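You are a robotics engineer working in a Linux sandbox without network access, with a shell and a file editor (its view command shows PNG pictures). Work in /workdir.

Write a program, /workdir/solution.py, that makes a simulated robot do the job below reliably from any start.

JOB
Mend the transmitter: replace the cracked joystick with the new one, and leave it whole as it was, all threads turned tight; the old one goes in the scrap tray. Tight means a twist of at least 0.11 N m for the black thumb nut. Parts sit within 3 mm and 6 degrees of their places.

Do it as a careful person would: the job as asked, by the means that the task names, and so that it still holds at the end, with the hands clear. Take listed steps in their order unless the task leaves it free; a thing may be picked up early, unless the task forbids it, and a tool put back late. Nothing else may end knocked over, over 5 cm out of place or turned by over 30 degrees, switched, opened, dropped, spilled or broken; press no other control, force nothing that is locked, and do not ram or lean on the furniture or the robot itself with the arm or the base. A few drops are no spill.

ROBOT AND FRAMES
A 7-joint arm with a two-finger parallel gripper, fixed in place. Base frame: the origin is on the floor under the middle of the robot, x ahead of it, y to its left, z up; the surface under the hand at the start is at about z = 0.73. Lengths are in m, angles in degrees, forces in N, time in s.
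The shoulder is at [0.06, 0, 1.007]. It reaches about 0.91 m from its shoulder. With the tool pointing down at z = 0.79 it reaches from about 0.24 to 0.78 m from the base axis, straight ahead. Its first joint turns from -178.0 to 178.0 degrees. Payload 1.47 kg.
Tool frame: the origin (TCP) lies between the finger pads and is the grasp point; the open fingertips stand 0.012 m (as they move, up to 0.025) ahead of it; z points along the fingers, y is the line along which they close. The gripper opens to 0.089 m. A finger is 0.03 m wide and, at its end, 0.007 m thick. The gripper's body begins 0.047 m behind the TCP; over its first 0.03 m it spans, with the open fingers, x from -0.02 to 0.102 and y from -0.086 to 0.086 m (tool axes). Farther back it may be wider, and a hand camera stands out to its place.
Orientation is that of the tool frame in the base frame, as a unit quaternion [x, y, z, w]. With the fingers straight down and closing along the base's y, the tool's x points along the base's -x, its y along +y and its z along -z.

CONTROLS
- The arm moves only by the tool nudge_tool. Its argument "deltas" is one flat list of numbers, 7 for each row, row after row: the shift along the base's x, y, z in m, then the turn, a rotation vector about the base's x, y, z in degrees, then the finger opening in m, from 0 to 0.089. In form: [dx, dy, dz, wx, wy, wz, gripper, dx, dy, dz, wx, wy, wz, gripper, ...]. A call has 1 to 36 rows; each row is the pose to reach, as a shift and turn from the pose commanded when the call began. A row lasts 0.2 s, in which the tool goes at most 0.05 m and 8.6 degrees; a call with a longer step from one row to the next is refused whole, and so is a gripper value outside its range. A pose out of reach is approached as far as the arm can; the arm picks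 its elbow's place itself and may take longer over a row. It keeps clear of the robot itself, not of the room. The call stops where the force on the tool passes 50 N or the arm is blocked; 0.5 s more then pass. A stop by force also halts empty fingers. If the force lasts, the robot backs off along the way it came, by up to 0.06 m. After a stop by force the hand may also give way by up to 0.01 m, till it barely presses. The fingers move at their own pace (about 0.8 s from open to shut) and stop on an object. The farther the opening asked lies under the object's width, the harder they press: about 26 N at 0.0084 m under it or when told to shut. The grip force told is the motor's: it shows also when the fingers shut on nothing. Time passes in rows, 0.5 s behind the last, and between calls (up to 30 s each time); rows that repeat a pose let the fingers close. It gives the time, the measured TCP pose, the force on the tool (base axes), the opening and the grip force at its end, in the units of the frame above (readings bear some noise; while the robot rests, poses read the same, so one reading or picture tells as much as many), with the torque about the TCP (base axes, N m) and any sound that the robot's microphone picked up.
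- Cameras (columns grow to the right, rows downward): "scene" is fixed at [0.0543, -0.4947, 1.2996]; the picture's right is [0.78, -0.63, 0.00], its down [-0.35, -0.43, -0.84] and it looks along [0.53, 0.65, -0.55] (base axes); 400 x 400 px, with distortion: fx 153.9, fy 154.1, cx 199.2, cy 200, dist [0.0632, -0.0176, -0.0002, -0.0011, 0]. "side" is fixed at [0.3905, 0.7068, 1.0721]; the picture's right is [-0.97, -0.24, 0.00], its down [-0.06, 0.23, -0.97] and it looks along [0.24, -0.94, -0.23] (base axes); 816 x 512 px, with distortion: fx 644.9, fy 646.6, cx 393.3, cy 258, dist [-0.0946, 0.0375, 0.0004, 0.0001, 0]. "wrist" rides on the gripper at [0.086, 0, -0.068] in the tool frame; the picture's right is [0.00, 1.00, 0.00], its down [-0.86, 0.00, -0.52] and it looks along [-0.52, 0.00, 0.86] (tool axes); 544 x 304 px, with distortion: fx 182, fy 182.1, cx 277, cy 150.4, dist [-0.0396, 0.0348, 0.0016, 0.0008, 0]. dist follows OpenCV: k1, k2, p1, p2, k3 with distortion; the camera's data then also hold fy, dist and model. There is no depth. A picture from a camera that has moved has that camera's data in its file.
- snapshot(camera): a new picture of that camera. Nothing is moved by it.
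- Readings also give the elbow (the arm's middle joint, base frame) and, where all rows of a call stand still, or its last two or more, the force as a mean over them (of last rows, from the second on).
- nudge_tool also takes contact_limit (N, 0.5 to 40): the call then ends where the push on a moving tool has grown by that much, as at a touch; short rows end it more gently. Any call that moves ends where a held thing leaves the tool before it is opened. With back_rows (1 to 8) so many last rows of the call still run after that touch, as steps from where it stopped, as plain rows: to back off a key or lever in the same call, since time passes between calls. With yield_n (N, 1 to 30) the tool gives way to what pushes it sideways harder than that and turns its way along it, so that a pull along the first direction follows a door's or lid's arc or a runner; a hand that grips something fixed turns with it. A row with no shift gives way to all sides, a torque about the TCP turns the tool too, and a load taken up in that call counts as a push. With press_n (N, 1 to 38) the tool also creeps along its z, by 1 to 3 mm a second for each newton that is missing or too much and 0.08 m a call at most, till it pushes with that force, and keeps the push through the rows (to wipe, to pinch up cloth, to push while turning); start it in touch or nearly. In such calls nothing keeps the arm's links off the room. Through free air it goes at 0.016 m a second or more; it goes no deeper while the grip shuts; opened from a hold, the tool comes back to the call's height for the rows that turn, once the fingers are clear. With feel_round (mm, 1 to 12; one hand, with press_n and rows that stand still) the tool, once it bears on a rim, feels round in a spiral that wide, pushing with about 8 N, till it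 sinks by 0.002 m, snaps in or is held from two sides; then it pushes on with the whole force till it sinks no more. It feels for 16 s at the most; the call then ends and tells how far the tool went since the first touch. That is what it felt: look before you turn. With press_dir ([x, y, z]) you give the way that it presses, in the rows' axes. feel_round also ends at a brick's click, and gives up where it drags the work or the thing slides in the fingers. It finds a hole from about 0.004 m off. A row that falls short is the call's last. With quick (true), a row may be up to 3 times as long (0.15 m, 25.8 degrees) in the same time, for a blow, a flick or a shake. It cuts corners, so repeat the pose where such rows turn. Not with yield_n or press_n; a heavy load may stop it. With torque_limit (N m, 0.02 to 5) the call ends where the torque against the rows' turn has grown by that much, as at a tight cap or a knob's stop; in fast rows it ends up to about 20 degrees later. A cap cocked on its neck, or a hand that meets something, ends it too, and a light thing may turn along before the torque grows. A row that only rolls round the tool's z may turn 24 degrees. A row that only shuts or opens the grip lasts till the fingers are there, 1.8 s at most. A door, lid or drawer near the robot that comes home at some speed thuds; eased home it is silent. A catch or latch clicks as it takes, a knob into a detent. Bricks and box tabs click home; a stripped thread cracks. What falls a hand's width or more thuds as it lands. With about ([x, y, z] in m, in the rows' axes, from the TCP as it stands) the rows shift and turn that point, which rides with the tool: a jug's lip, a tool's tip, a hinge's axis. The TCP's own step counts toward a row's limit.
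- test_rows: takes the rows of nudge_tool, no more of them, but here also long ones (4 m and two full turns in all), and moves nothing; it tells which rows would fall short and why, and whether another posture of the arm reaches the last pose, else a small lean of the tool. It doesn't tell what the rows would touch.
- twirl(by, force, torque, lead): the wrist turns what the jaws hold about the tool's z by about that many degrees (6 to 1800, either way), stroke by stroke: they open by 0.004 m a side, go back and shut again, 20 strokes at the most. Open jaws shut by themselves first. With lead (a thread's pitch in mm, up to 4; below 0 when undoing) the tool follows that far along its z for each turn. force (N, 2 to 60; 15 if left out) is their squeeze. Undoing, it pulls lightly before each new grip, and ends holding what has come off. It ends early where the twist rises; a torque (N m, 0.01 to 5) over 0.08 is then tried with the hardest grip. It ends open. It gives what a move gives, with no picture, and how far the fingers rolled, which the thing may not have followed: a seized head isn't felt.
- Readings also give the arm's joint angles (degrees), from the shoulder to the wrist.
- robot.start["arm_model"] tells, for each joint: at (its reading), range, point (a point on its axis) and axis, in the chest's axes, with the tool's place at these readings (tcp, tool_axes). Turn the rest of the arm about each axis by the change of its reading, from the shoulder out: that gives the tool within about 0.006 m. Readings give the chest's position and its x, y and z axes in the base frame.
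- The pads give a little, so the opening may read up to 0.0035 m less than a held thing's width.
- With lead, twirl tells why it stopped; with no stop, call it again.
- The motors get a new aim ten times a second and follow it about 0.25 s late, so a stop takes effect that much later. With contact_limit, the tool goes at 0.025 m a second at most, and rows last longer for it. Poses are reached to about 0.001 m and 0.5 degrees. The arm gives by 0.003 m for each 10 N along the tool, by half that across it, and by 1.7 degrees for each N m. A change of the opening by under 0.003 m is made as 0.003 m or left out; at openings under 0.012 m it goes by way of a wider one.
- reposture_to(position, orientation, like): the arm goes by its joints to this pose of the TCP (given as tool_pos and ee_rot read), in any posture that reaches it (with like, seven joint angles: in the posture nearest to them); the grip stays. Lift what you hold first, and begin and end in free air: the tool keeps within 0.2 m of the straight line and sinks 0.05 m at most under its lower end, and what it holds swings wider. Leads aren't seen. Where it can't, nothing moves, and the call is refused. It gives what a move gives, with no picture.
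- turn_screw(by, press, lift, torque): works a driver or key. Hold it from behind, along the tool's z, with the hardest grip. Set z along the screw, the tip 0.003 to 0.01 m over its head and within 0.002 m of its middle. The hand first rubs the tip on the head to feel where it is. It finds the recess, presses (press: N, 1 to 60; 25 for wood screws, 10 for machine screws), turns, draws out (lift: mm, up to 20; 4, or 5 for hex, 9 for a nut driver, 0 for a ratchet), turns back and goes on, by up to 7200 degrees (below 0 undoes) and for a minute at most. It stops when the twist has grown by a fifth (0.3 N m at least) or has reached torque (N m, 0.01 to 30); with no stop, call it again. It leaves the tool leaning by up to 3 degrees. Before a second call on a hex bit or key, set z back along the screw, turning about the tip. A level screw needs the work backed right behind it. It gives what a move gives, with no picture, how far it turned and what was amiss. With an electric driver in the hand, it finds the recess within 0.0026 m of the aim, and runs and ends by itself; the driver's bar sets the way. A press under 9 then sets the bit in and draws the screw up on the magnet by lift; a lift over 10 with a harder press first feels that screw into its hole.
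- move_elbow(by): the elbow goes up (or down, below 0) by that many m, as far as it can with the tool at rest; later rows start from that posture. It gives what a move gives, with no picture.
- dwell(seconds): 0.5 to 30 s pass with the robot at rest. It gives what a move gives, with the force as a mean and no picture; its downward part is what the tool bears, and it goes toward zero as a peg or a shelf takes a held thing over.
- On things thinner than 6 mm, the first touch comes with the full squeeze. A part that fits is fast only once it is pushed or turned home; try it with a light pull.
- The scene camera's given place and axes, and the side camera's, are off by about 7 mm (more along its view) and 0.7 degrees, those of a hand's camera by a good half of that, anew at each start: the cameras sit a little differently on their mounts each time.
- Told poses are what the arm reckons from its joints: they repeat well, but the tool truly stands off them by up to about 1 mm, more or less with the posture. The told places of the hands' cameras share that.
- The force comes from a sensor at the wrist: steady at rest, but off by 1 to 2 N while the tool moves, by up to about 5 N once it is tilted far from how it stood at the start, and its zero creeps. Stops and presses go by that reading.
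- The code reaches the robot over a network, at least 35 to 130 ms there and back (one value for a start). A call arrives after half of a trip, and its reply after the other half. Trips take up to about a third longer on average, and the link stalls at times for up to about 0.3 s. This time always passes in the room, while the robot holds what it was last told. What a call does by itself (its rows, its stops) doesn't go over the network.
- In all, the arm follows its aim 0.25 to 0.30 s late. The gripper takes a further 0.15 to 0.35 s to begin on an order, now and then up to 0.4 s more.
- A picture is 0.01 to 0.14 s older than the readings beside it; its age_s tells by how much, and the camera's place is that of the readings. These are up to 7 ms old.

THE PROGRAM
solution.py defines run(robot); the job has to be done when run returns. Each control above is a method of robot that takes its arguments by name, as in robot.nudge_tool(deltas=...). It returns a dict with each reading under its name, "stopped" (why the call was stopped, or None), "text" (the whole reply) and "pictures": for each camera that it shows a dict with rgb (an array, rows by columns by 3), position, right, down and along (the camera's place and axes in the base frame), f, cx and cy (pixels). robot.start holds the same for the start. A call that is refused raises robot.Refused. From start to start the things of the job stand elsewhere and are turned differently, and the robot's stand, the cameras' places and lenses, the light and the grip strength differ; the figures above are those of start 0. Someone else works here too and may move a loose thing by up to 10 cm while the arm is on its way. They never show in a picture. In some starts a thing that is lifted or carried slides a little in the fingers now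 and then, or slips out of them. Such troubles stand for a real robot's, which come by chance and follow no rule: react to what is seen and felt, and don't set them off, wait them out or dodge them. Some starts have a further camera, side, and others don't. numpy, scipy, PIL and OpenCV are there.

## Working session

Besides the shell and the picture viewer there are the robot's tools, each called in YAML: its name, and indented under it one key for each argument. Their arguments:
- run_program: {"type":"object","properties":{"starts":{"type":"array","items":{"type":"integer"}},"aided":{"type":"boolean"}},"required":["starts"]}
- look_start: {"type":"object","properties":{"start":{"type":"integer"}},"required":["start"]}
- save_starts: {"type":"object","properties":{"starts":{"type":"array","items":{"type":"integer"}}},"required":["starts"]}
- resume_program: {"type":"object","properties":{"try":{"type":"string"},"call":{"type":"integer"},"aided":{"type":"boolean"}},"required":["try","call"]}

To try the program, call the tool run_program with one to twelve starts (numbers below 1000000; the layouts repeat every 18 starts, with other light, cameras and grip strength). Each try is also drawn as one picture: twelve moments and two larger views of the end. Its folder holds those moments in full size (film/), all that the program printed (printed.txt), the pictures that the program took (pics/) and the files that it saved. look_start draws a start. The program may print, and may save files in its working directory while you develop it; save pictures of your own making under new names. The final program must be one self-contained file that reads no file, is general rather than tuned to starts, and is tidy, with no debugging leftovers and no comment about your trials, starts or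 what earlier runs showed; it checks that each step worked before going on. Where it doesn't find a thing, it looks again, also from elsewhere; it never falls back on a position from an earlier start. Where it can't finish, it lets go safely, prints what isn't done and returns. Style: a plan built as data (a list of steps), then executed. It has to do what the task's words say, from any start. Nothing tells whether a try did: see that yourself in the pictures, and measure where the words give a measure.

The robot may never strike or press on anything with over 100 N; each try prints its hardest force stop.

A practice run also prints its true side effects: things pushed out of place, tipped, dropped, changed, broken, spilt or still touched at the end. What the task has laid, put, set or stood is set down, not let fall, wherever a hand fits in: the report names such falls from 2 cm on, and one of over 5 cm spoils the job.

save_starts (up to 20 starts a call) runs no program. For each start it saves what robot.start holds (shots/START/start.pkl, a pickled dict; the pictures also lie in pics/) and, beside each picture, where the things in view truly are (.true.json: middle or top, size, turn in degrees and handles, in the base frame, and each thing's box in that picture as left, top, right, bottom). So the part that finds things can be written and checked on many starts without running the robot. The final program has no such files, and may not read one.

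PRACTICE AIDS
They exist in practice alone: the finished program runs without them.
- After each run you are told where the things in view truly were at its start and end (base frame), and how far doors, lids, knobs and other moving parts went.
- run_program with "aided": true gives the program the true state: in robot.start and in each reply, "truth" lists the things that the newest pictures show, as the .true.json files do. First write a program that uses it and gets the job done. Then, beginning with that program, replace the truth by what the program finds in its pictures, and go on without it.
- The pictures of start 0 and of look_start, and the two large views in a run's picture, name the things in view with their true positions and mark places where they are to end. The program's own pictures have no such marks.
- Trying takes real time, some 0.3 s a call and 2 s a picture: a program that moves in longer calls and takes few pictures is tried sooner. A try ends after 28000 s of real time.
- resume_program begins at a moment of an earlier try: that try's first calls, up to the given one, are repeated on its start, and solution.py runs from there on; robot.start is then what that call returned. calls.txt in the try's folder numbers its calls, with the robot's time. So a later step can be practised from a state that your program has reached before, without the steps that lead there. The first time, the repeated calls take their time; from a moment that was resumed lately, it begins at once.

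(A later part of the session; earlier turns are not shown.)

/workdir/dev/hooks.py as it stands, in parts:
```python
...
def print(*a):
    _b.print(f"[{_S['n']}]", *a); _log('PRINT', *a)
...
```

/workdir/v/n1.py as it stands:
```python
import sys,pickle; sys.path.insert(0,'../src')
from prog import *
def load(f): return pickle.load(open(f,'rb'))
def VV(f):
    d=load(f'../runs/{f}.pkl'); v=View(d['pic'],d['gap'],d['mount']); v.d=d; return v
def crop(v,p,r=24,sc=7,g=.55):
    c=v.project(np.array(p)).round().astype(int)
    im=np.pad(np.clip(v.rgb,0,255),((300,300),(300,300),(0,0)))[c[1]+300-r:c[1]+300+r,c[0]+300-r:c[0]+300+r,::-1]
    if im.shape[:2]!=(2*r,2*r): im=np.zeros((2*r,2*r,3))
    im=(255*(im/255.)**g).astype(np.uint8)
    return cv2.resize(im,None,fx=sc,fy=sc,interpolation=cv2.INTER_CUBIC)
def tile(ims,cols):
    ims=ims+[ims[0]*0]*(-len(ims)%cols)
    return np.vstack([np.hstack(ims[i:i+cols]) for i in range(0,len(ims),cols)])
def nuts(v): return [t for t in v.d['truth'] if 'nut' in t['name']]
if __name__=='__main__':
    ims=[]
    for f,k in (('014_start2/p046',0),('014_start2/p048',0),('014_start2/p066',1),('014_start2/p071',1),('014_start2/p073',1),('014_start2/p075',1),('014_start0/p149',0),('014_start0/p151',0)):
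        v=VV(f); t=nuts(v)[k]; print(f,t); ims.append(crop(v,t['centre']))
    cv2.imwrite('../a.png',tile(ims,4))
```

resume_program:
  try: "017_start3"
  call: 207
  aided: true

```text
start 3: the program ran to its end; ended at 710 s after 24 calls; force stops 0; side effects: trainer nut0 is still touched; picture: runs/018_start3/film.png
truly, at the start (base frame, m): new joystick middle [0.711, -0.179, 0.758], turned -110.0 degrees; joystick middle [0.547, -0.403, 0.782], turned -135.0 degrees; orange face plate middle [0.574, -0.376, 0.785], turned -135.0 degrees; black thumb nut middle [0.627, -0.323, 0.789], turned -135.0 degrees; black thumb nut middle [0.521, -0.429, 0.789], turned -135.0 degrees; cracked joystick middle [0.601, -0.349, 0.782], turned -135.0 degrees; scrap tray inside top [0.353, -0.447, 0.733], turned -159.0 degrees; grey transmitter middle [0.57, -0.372, 0.765], turned -135.0 degrees; scrap tray middle [0.353, -0.447, 0.742], turned -159.0 degrees
truly, at the end (base frame, m): new joystick middle [0.601, -0.349, 0.782], turned -45.0 degrees; joystick middle [0.547, -0.403, 0.782], turned -135.0 degrees; orange face plate middle [0.574, -0.376, 0.785], turned -135.0 degrees; black thumb nut middle [0.638, -0.323, 0.789], turned 107.0 degrees; black thumb nut middle [0.425, -0.315, 0.736], turned 67.0 degrees; cracked joystick middle [0.353, -0.444, 0.761], turned 111.0 degrees; scrap tray inside top [0.353, -0.447, 0.733], turned -159.0 degrees; grey transmitter middle [0.57, -0.372, 0.765], turned -135.0 degrees; transmitter leaflet middle [0.816, -0.517, 0.863], turned -138.0 degrees; scrap tray middle [0.353, -0.447, 0.742], turned -159.0 degrees
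touch 657.7 [0.6295, -0.324, 0.8211] 0.0166 [-0.1, 0.3, 0.2] [  0.5   0.  -21.1] 0 stopped in row 6: the force on the tool changed by as much as was asked; the commanded pose now lies on the row's line, as far along as the tool got
feel 662.0 [0.6266, -0.3235, 0.8147] 0.0166 [0.6, 0.2, 0.8] [  0.4  -0.5 -20.7] 0 stopped in row 3: it sank and bears again, or is held from two sides; the commanded pose is now the measured one
touch 666.6 [0.6302, -0.3233, 0.8211] 0.0166 [0.0, 0.0, 0.6] [ -0.2   0.3 -20.1] 1 stopped in row 7: the force on the tool changed by as much as was asked; the commanded pose now lies on the row's line, as far along as the tool got
feel 671.4 [0.6268, -0.3233, 0.8148] 0.0166 [0.4, 0.1, 0.5] [  0.2  -0.7 -20.8] 0 stopped in row 3: it sank and bears again, or is held from two sides; the commanded pose is now the measured one
touch 676.8 [0.6267, -0.3227, 0.8148] 0.0166 [0.4, 0.2, 0.2] [  0.3  -0.3 -20.8] 0 stopped in row 12: the force on the tool changed by as much as was asked; the commanded pose now lies on the row's line, as far along as the tool got
feel 694.1 [0.6271, -0.3225, 0.8142] 0.0166 [-4.5, -1.9, 6.4] [ -0.1  -0.5 -20.2] 0 
touch 699.2 [0.6292, -0.3263, 0.8205] 0.0163 [0.0, 0.1, 0.4] [ -0.2   0.3 -19.5] 1 stopped in row 7: the force on the tool changed by as much as was asked; the commanded pose now lies on the row's line, as far along as the tool got
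feel 709.4 [0.6374, -0.3226, 0.8092] 0.0166 [0.4, 0.2, 1.4] [  0.6  -0.4 -20.2] 1 stopped in row 3: it sank and bears again, or is held from two sides; the commanded pose is now the measured one
```

```bash
cd /workdir/v && cat > n3.py <<'E'
from n1 import *
ims=[]
for f,name in (('017_start1/p111','new joy'),('017_start1/p113','new joy'),('017_start1/p126','new joy'),('017_start1/p128','new joy'),('017_start1/p130','new joy'),('017_start1/p111','cracked'),('017_start1/p126','cracked'),('017_start8/p090','cracked')):
    v=VV(f); t=[t for t in v.d['truth'] if name in t['name']]
    if not t: print('none',f); continue
    ims.append(crop(v,t[0]['centre'],55,3,.6))
cv2.imwrite('../a.png',tile(ims,4))
E
python n3.py
```

```text
(no output)
```

View /workdir/a.png

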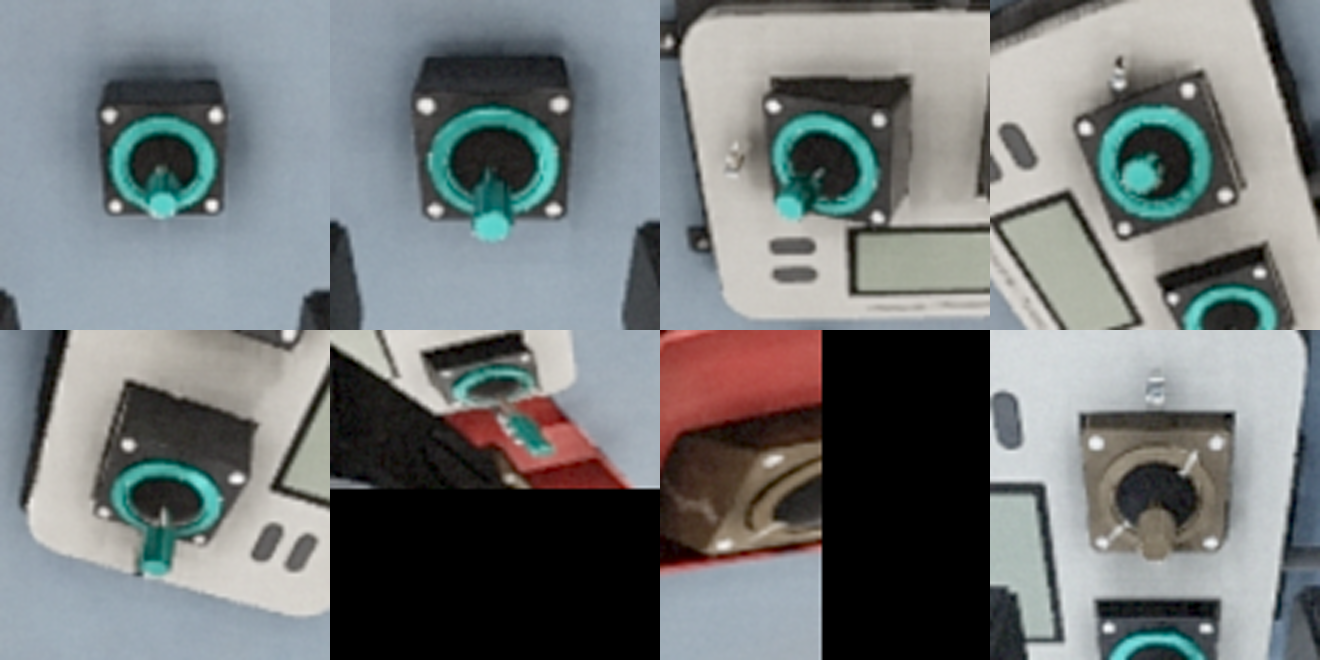

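```bash
cd /workdir && cat build.sh && wc -l src/* dev/hooks.py && cat src/a_vision.py
```

```text
#!/bin/sh
cd /workdir
cat src/a_vision.py src/b_arm.py src/c_job.py > src/prog.py
if [ "$1" = final ]; then cp src/prog.py solution.py; else cat src/prog.py dev/hooks.py > solution.py; fi
python -m pyflakes src/prog.py 2>/dev/null; python -c "import ast;ast.parse(open('solution.py').read())"
   349 src/a_vision.py
   189 src/b_arm.py
   648 src/c_job.py
  1186 src/prog.py
    69 dev/hooks.py
  2441 total
"""Mend a transmitter: swap its cracked joystick for the new one.

All things are found with the wrist camera, by fitting their outlines to the edges in its
pictures. Poses are 4 x 4 matrices in the base frame; lengths are in m, angles in degrees.
"""
import math
from collections import namedtuple

import cv2
import numpy as np
from scipy.spatial.transform import Rotation

# ---------------------------------------------------------------- dimensions

TABLE_GUESS = 0.73          # refined by touch
SHOULDER = np.array([0.06, 0.0, 1.007])
WRIST_TO_TCP = 0.247
WRIST_REACH = 0.705         # from the shoulder, with the elbow still bent a little
CAMERA_AT = (0.0865, 0.0, -0.0678)
CAMERA_PITCH = 31.16

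# The transmitter's frame lies on its top face, midway between the studs; x runs to the antenna
# and y to the left stud. The frame of a loose part lies in the middle of its underside, and the
# jaws take the part along its y.
CASE_HEIGHT = 0.040
STUD_Y, STUD_HEIGHT = 0.075, 0.024
POCKET_Y, POCKET_DEPTH = 0.038, 0.016
PLATE_THICKNESS = 0.013
NUT_HEIGHT = 0.013
THREAD_PITCH = 0.8          # mm
LEFT, RIGHT = 1, -1


class Trouble(Exception):
    """A step went wrong."""


# ---------------------------------------------------------------- poses

def frame(position=(0, 0, 0), turn=(0, 0, 0)):
    """The pose with this position and rotation vector."""
    pose = np.eye(4)
    pose[:3, :3] = Rotation.from_rotvec(turn, degrees=True).as_matrix()
    pose[:3, 3] = position
    return pose


def flat(x=0.0, y=0.0, z=0.0, yaw=0.0):
    return frame((x, y, z), (0, 0, yaw))


def pointing_down(position, yaw, lean=0.0):
    """A tool pose with the camera's side toward yaw, and the fingers swung that way by lean."""
    return frame(position, (0, 0, yaw)) @ frame(turn=(180, 0, 0)) @ frame(turn=(0, lean, 0))


def raised(pose, by):
    return flat(z=by) @ pose


def at_height(pose, z):
    return raised(pose, z - pose[2, 3])


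def inverse(pose):
    return np.linalg.inv(pose)


def carried(pose, points):
    return np.asarray(points) @ pose[:3, :3].T + pose[:3, 3]


def turn_of(pose):
    return Rotation.from_matrix(pose[:3, :3]).as_rotvec(degrees=True)


def yaw_of(pose):
    return math.degrees(math.atan2(pose[1, 0], pose[0, 0]))


def tilt_of(pose):
    return math.degrees(math.acos(min(1.0, abs(pose[2, 2]))))


def mismatch(a, b):
    """The distance and the angle between two poses."""
    step = inverse(a) @ b
    return np.linalg.norm(step[:3, 3]), np.linalg.norm(turn_of(step))


def wrapped(angle, period=360.0):
    return (angle + period / 2) % period - period / 2


def heading(angle):
    return np.array([math.cos(math.radians(angle)), math.sin(math.radians(angle)), 0.0])


def azimuth(point):
    return math.degrees(math.atan2(point[1] - SHOULDER[1], point[0] - SHOULDER[0]))


def fingertip(gap):
    """How far the fingertips stand ahead of the TCP; they swing on links as the jaws open."""
    return math.sqrt(0.055 ** 2 - (gap / 2 - 0.0089) ** 2) - 0.030


# ---------------------------------------------------------------- outlines

# Colour weights that fall across an edge, from its inside to its outside.
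LIGHT = np.array([1.0, 1.0, 1.0]) / 3
ORANGE = np.array([1.0, 0.0, -1.0])
TEAL = np.array([-1.0, 1.0, 0.0])
RED = np.array([1.0, -1.0, 0.0])
# Where an edge shows: on the side toward the camera, on the side away from it, or all round.
NEAR, FAR, ROUND = 1, -1, 0

Outline = namedtuple("Outline", "points normals tangents colours sides")


def loop(centre, half, radius, colour, side=ROUND, step=0.003):
    """Samples along a level rectangle with rounded corners."""
    core, rows = np.array(half) - radius, []
    for quarter in range(4):
        normal, along = heading(90 * quarter)[:2], heading(90 * quarter + 90)[:2]
        count = int(2 * core[1 - quarter % 2] / step)
        for i in range(count):
            rows.append([*(normal + along * (2 * i + 1 - count) / count) * core, *normal])
        count = math.ceil(radius * math.pi / 2 / step)
        for i in range(count):
            rows.append([*(normal + along) * core, *heading(90 * (quarter + (i + 0.5) / count))[:2]])
    rows, level = np.array(rows), np.zeros(len(rows))
    normals = np.c_[rows[:, 2:], level]
    points = np.c_[rows[:, :2], level] + radius * normals + centre
    return Outline(points, normals, np.cross([0, 0, 1], normals),
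                   np.tile(colour, (len(rows), 1)), level + side)


def circle(centre, radius, colour, side=ROUND, step=0.003):
    return loop(centre, (radius, radius), radius, colour, side, step)


def joined(*outlines):
    return Outline(*(np.concatenate(column) for column in zip(*outlines)))


CASE = joined(
    loop((-0.0568, 0, 0), (0.0187, 0.0376), 0, -LIGHT),
    loop((-0.0568, 0, 0.0006), (0.0147, 0.0332), 0, LIGHT),
    *(loop((x, y, 0), (0.00435, 0.0098), 0.00435, -LIGHT)
      for x in (-0.0478, -0.0628) for y in (-0.05985, 0.05985)),
    loop((-0.0219, 0, -0.00115), (0.0677, 0.09265), 0.0167, LIGHT, FAR, 0.005))
PLATE_FACE = joined(
    loop((0, 0, 0.0121), (0.0284, 0.0879), 0.0088, ORANGE, FAR),
    *(circle((0, y, 0.0129), 0.0192, -ORANGE) for y in (-POCKET_Y, POCKET_Y)))
CASE_AND_PLATE = joined(CASE, PLATE_FACE)
PLATE = joined(
    PLATE_FACE, *(circle((0, y, 0.0129), 0.0023, -ORANGE, step=0.0012) for y in (-STUD_Y, STUD_Y)))
NUT = joined(
    circle((0, 0, 0.0127), 0.00833, -LIGHT, FAR, 0.0015),
    circle((0, 0, NUT_HEIGHT), 0.00238, -3 * LIGHT, step=0.001))
TRAY = joined(
    loop((0, 0, 0.024), (0.055, 0.065), 0, RED, FAR, 0.005),
    loop((0, 0, 0), (0.055, 0.065), 0, RED, NEAR, 0.005))


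def joystick_outline(colour):
    return joined(
        circle((0, 0, 0.0288), 0.0130, -colour, step=0.002),
        circle((0, 0, 0.0288), 0.0186, colour, step=0.003),
        circle((0, 0, 0.0556), 0.0045, colour, FAR, 0.0015),
        *(circle((x, y, 0.0264), 0.0021, LIGHT, step=0.0012)
          for x in (-0.0184, 0.0184) for y in (-0.0184, 0.0184)))


# ---------------------------------------------------------------- pictures

Fit = namedtuple("Fit", "pose score mount")

CAMERA_IN_TOOL = frame(CAMERA_AT, (0, -CAMERA_PITCH, 0)) @ flat(yaw=90)


class View:
    """A picture of the wrist camera; mount is the camera's offset from its told place."""

    def __init__(self, picture, gap, mount):
        self.rgb = np.asarray(picture["rgb"], np.float32)
        self.told = np.eye(4)
        axes = np.array([picture["right"], picture["down"], picture["along"]]).T
        self.told[:3, :3] = Rotation.from_matrix(axes).as_matrix()
        self.told[:3, 3] = picture["position"]
        self.tool = self.told @ inverse(CAMERA_IN_TOOL)
        self.mount = mount
        self.focal = np.array([picture["f"], picture.get("fy", picture["f"])])
        self.centre = np.array([picture["cx"], picture["cy"]])
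        self.distortion = picture.get("dist", (0, 0, 0, 0, 0))
        self.clear = np.zeros(self.rgb.shape[:2], np.uint8)
        self.clear[3:-3, 3:-3] = 1
        self._hide_hand(gap)

    def project(self, points, mount=None):
        """The pixels of points; those behind or far beside the camera come out off the picture."""
        local = carried(inverse(self.told @ (self.mount if mount is None else mount)), points)
        depth = np.maximum(local[..., 2], 1e-3)
        x, y = (np.clip(local[..., i] / depth, -3, 3) for i in (0, 1))
        k1, k2, p1, p2, k3 = self.distortion
        r2 = x * x + y * y
        gain = 1 + r2 * (k1 + r2 * (k2 + r2 * k3))
        bent = np.stack([x * gain + 2 * p1 * x * y + p2 * (r2 + 2 * x * x),
                         y * gain + 2 * p2 * x * y + p1 * (r2 + 2 * y * y)], -1)
        return np.where(local[..., 2:] > 1e-3, bent * self.focal + self.centre, -1e3)

    def _hide_hand(self, gap):
        inner, tip = gap / 2, fingertip(gap) + 0.0005
        pad = [(inner, tip), (inner + 0.008, tip), (inner, tip - 0.04), (inner + 0.012, tip - 0.04)]
        links = [(inner, tip - 0.045), (inner + 0.018, tip - 0.036), (0.056, -0.047), (0.01, -0.05)]
        palm = [(0, -0.046), (0.07, -0.046), (0, -0.055), (0.07, -0.055)]
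        for side in (-1, 1):
            for section, front in ((pad, 0.0155), (links, 0.0155), (palm, 0.022)):
                self.hide(carried(self.tool, [(x, side * y, z) for y, z in section for x in (-0.0155, front)]))

    def hide(self, corners):
        """Leaves out of account what lies behind the body with these corners."""
        cv2.fillConvexPoly(self.clear, cv2.convexHull(self.project(corners).round().astype(np.int32)), 0)

    @staticmethod
    def _sample(image, pixels, how):
        grid = np.clip(pixels, -1e3, 1e4).astype(np.float32).reshape(len(pixels), -1, 2)
        return cv2.remap(image, grid, None, how).reshape(pixels.shape[:-1] + image.shape[2:])

    def colours(self, points):
        """The colours at points, and which of the points are in sight."""
        pixels = self.project(points)
        return (self._sample(self.rgb, pixels, cv2.INTER_LINEAR),
                self._sample(self.clear, pixels, cv2.INTER_NEAREST) > 0)

    def edges(self, outline, pose, mount, reach):
        """Seeks each sample's edge within reach pixels.

        Gives the samples in sight, their edges' pixels and normals, and which edges are real.
        """
        points, normals = carried(pose, outline.points), outline.normals @ pose[:3, :3].T
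        pixels = self.project(points, mount)
        facing = np.sum(normals * (self.told[:3, 3] - points), 1)
        seen = (outline.sides * facing >= 0) & (self._sample(self.clear, pixels, cv2.INTER_NEAREST) > 0)
        if not seen.any():
            return outline.points[seen], pixels[seen], pixels[seen], seen[seen]
        points, normals, pixels = points[seen], normals[seen], pixels[seen]
        along = self.project(points + 1e-4 * outline.tangents[seen] @ pose[:3, :3].T, mount) - pixels
        along /= np.linalg.norm(along, axis=1, keepdims=True) + 1e-12
        across = along[:, ::-1] * (-1, 1)
        outward = self.project(points + 1e-4 * normals, mount) - pixels
        across *= np.sign(np.sum(across * outward, 1, keepdims=True))

        steps = np.arange(-reach - 2, reach + 2.1, 0.5)
        middle = pixels[:, None] + steps[:, None] * across[:, None]
        strip = sum(self._sample(self.rgb, middle + k * along[:, None], cv2.INTER_CUBIC)
                    for k in (-0.8, 0, 0.8)) / 3
        value = np.einsum("ijk,ik->ij", strip, outline.colours[seen])
        fall = value[:, :-3] + 0.5 * (value[:, 1:-2] - value[:, 2:-1]) - value[:, 3:]
        steps = steps[1:-2] + 0.25
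        peaks = (fall[:, 1:-1] >= fall[:, :-2]) & (fall[:, 1:-1] > fall[:, 2:]) & (fall[:, 1:-1] > 12)
        merit = peaks * fall[:, 1:-1] * np.exp(-0.5 * (steps[1:-1] / reach) ** 2)
        best, row = np.argmax(merit, 1), np.arange(len(merit))
        before, peak, after = (fall[row, best + k] for k in range(3))
        offset = steps[best + 1] + 0.25 * (before - after) / np.minimum(before - 2 * peak + after, -1e-6)
        return outline.points[seen], pixels + offset[:, None] * across, across, peaks[row, best]


def fit(views, outline, guess, slack, reaches=(5, 3, 2, 2), mount_slack=None):
    """Fits an outline's pose, and with mount_slack the camera's mount too.

    slack holds the likely errors of the guess: shifts along its axes, then turns about them.
    The score is the share of the samples in sight that lie on an edge.
    """
    scale = np.array([*slack, *(mount_slack or ())], float)

    def unpack(x):
        x, mount = x * scale, views[0].mount
        return guess @ frame(x[:3], x[3:6]), mount @ frame(x[6:9], x[9:]) if mount_slack else mount

    def errors(x, found):
        pose, mount = unpack(x)
        return np.concatenate([np.sum((view.project(carried(pose, points), mount) - pixels) * across, 1)[real]
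                               for view, (points, pixels, across, real) in zip(views, found)])

    x = np.zeros(len(scale))
    for reach in reaches:
        found = [view.edges(outline, *unpack(x), reach) for view in views]
        in_sight = sum(len(points) for points, *_ in found)
        if in_sight < 0.2 * len(outline.points):
            return Fit(guess, 0.0, views[0].mount)
        for _ in range(3):
            error = errors(x, found)
            slopes = np.stack([errors(x + step, found) - error for step in 1e-3 * np.eye(len(x))], 1) / 1e-3
            weight = 1 / (1 + (error / (0.1 * reach ** 2)) ** 2) / (0.25 * reach) ** 2
            x -= np.linalg.solve(slopes.T @ (slopes * weight[:, None]) + np.eye(len(x)),
                                 slopes.T @ (error * weight) + x)
    pose, mount = unpack(x)
    return Fit(pose, np.sum(np.abs(errors(x, found)) < 0.8) / in_sight, mount)


def best_of(fits):
    return max(fits, key=lambda found: found.score, default=Fit(None, 0.0, None))


# ---------------------------------------------------------------- blobs of colour

def hue_mask(low, high, saturation):
    def mask(rgb):
        hsv = cv2.cvtColor(rgb / 255, cv2.COLOR_RGB2HSV)
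        return ((hsv[..., 0] - low) % 360 < (high - low) % 360) & (hsv[..., 1] > saturation) & (hsv[..., 2] > 0.12)
    return mask


is_orange = hue_mask(9, 36, 0.55)
is_red = hue_mask(335, 9, 0.4)
is_teal = hue_mask(155, 192, 0.5)
is_tan = hue_mask(12, 60, 0.15)


def stands_out(rgb):
    """Small patches that are darker than what lies round them."""
    grey = cv2.blur(rgb.mean(-1), (3, 3))
    return grey < 0.72 * cv2.morphologyEx(grey, cv2.MORPH_CLOSE, np.ones((45, 45), np.uint8))


def grid_of(pose, half, cell):
    """Points that cover a rectangle round a pose."""
    x, y = np.meshgrid(*(np.arange(-size, size + cell / 2, cell) for size in half))
    return carried(pose, np.stack([x, y, 0 * x], -1))


def blobs(view, mask_of, z, length, width):
    """The patches of a colour at height z whose length and width lie in these ranges.

    Each is given as a pose with y along its length.
    """
    drop = view.told[2, 3] - z
    cell = drop / 250
    points = grid_of(flat(*view.told[:2, 3], z), (1.5 * drop, 1.5 * drop), cell)
    rgb, seen = view.colours(points)
    mask = cv2.morphologyEx((mask_of(rgb) & seen).astype(np.uint8), cv2.MORPH_CLOSE, np.ones((3, 3), np.uint8))
    poses = []
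    for contour in cv2.findContours(mask, cv2.RETR_EXTERNAL, cv2.CHAIN_APPROX_SIMPLE)[0]:
        centre, size, angle = cv2.minAreaRect(contour)
        if length[0] < max(size) * cell < length[1] and width[0] < min(size) * cell < width[1]:
            poses.append(flat(*points[0, 0, :2] + cell * np.array(centre), z, angle + 90 * (size[0] > size[1])))
    return poses
```

```bash
cd /workdir && cat src/b_arm.py
```

```text
# ---------------------------------------------------------------- the table

class Block(namedtuple("Block", "pose half height")):
    """A box that stands on its pose."""

    def distance(self, points):
        """How far points lie beside the box, seen from above."""
        local = carried(inverse(self.pose), points)[..., :2]
        return np.linalg.norm(np.maximum(np.abs(local) - self.half, 0), axis=-1)

    def corners(self):
        return carried(self.pose, [(x * self.half[0], y * self.half[1], z)
                                   for x in (-1, 1) for y in (-1, 1) for z in (0, self.height)])

    def top(self):
        return grid_of(raised(self.pose, self.height), self.half, 0.004).reshape(-1, 3)


def table_colour(rgb, reference):
    """Where the colours are the table's, in light or in soft shade."""
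    total = rgb.sum(-1, keepdims=True) + 1e-6
    alike = np.linalg.norm(rgb / total - reference / reference.sum(), axis=-1) < 0.045
    return alike & (np.abs(total[..., 0] / reference.sum() - 0.95) < 0.45)


class TableMap:
    """Where the table is bare, as seen from above."""

    CELL = 0.005

    def __init__(self, views, z):
        self.points = grid_of(flat(0.4, 0, z), (0.7, 1.0), self.CELL)
        self.radius = np.linalg.norm(self.points[..., :2] - SHOULDER[:2], axis=-1)
        self.bare = np.zeros(self.radius.shape, bool)
        for view in views:
            rgb, seen = view.colours(self.points)
            self.colour = np.median(rgb[seen & (np.abs(self.radius - 0.52) < 0.15)], 0)
            self.bare |= seen & table_colour(cv2.blur(rgb, (2, 2)), self.colour)

    def mark(self, block, bare, margin=0.0):
        self.bare[block.distance(self.points) <= margin] = bare

    def _depth(self, mask):
        return cv2.distanceTransform(mask.astype(np.uint8), cv2.DIST_L2, 5) * self.CELL

    def room(self, points, blocks):
        """The free radius round points."""
        cells = np.round((points[..., :2] - self.points[0, 0, :2]) / self.CELL).astype(int)
        room = self._depth(self.bare)[np.clip(cells[..., 1], 0, self.bare.shape[0] - 1),
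                                      np.clip(cells[..., 0], 0, self.bare.shape[1] - 1)]
        return np.min([room] + [block.distance(points) for block in blocks], 0)

    def strangers(self):
        """Points on top of the unknown things, each taken to rise steeply from its rim."""
        rise = np.minimum(1.5 * self._depth(~self.bare), 0.3)
        return (self.points + rise[..., None] * (0, 0, 1))[~self.bare]


def hand_clearance(tool, gap, obstacles):
    """The least distance from the hand, and the space behind it, to the points in obstacles."""
    local = carried(inverse(tool), obstacles[np.linalg.norm(obstacles[:, :2] - tool[:2, 3], axis=1) < 0.2])
    local[:, 1] = np.abs(local[:, 1])
    boxes = (((-0.016, gap / 2, -1), (0.016, gap / 2 + 0.009, fingertip(gap))),
             ((-0.018, gap / 2, -1), (0.018, gap / 2 + 0.024, -0.008)),
             ((-0.04, 0, -1), (0.11, 0.086, -0.047)))
    return min(np.linalg.norm(local - np.clip(local, low, high), axis=1).min(initial=1.0) for low, high in boxes)


def lean_to_reach(position, yaw):
    """The least lean with which the tool gets to a position, or None."""
    for lean in range(0, 52, 2):
        wrist = carried(pointing_down(position, yaw, lean), (0, 0, -WRIST_TO_TCP))
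        if np.linalg.norm(wrist - SHOULDER) <= WRIST_REACH:
            return lean
    return None


# ---------------------------------------------------------------- the arm

class Arm:
    """Moves the tool, and notices when a held thing is lost.

    Rows count from the commanded pose, about which the measured pose scatters; aim follows the
    commanded pose, as the mean of what the readings since the last stop tell of it.
    """

    ROWS_A_CALL = 36
    WIDE_OPEN = 0.089

    def __init__(self, robot):
        self.robot = robot
        self.opening = self.WIDE_OPEN
        self.held_width = None
        self._read(robot.start)

    def _read(self, reply, aim=None):
        self.reply, self.gap = reply, reply["finger_gap"]
        self.pose = frame(reply["tool_pos"], Rotation.from_quat(reply["ee_rot"]).as_rotvec(degrees=True))
        if aim is None or reply["stopped"] or np.any(np.greater(mismatch(aim, self.pose), (0.0025, 1.5))):
            self.aim, self.readings = self.pose, 1
        else:
            self.readings = min(self.readings + 1, 5)
            error = inverse(aim) @ self.pose
            self.aim = aim @ frame(error[:3, 3] / self.readings, turn_of(error) / self.readings)
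        if self.held_width and not self.grips(self.held_width):
            self.held_width = None
            raise Trouble("the part slipped out of the fingers")
        return reply

    def grips(self, width):
        return abs(self.gap - width) < 0.0045

    def picture(self, mount):
        view = View(self.robot.snapshot(camera="wrist")["pictures"]["wrist"], self.gap, mount)
        self.pose = view.tool
        return view

    def _follow(self, poses, **options):
        rows = [[*(pose[:3, 3] - self.aim[:3, 3]), *turn_of(pose @ inverse(self.aim)), self.opening]
                for pose in poses]
        deltas = [float(x) for row in rows for x in row]
        return self._read(self.robot.nudge_tool(deltas=deltas, **options), poses[-1])

    def _path(self, goal, step):
        """Even steps to a goal; the tool rolls the way that keeps the last joint off its limits."""
        start = self.aim
        roll = azimuth(start[:3, 3]) - self.reply["joint angles"][6]
        first = roll + wrapped(yaw_of(start) - roll)
        last = azimuth(goal[:3, 3]) + wrapped(yaw_of(goal) - azimuth(goal[:3, 3]))
        upright = flat(yaw=-first) @ frame(turn=turn_of(start))
        swing = turn_of(inverse(upright) @ flat(yaw=-last) @ goal)
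        shift = goal[:3, 3] - start[:3, 3]
        count = max(1, math.ceil(np.linalg.norm(shift) / step),
                    math.ceil((abs(last - first) + np.linalg.norm(swing)) / 8))
        return [flat(*start[:3, 3] + part * shift, first + part * (last - first)) @ upright @ frame(turn=part * swing)
                for part in np.arange(1, count + 1) / count]

    def move(self, goal, step=0.035):
        """Moves through free air."""
        path = self._path(goal, step) + [goal]
        for start in range(0, len(path), 20):
            reply = self._follow(path[start:start + 20])
            if reply["stopped"]:
                raise Trouble("the arm stopped: " + reply["stopped"])
        if mismatch(self.pose, goal)[0] > 0.006:
            raise Trouble("the arm fell short of its goal")

    def feel_to(self, goal, step=0.004, force=4.0):
        """Moves slowly and stops at a touch; tells whether there was one."""
        path = self._path(goal, step)
        for start in range(0, len(path), self.ROWS_A_CALL):
            if self._follow(path[start:start + self.ROWS_A_CALL], contact_limit=force)["stopped"]:
                return True
        return False

    def jaws(self, opening):
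        """Opens or shuts the jaws, with the tool at rest."""
        self.opening, self.held_width = opening, None
        self._follow([self.aim] * 3)

    def grip(self, width):
        self.jaws(0.0)
        if not self.grips(width):
            raise Trouble(f"the jaws shut to {self.gap:.4f} m, not on the part")
        self.held_width = width

    def twirl(self, **options):
        self.held_width = None
        reply = self._read(self.robot.twirl(**options))
        self.opening = self.gap
        return reply

    @property
    def twist(self):
        return self.reply["ft_torque"][2]

    def roll(self, by):
        """Turns the tool a little about its z, and gives the twist on it."""
        self._follow([self.aim @ flat(yaw=by)])
        return self.twist

    def unfold_to(self, goal):
        """Goes to a pose high over the table, in the posture with the elbow upright."""
        self._read(self.robot.reposture_to(
            position=[float(x) for x in goal[:3, 3]],
            orientation=[float(x) for x in Rotation.from_matrix(goal[:3, :3]).as_quat()],
            like=[azimuth(goal[:3, 3]), 0, 0, 110, 0, 50, 0]))
```

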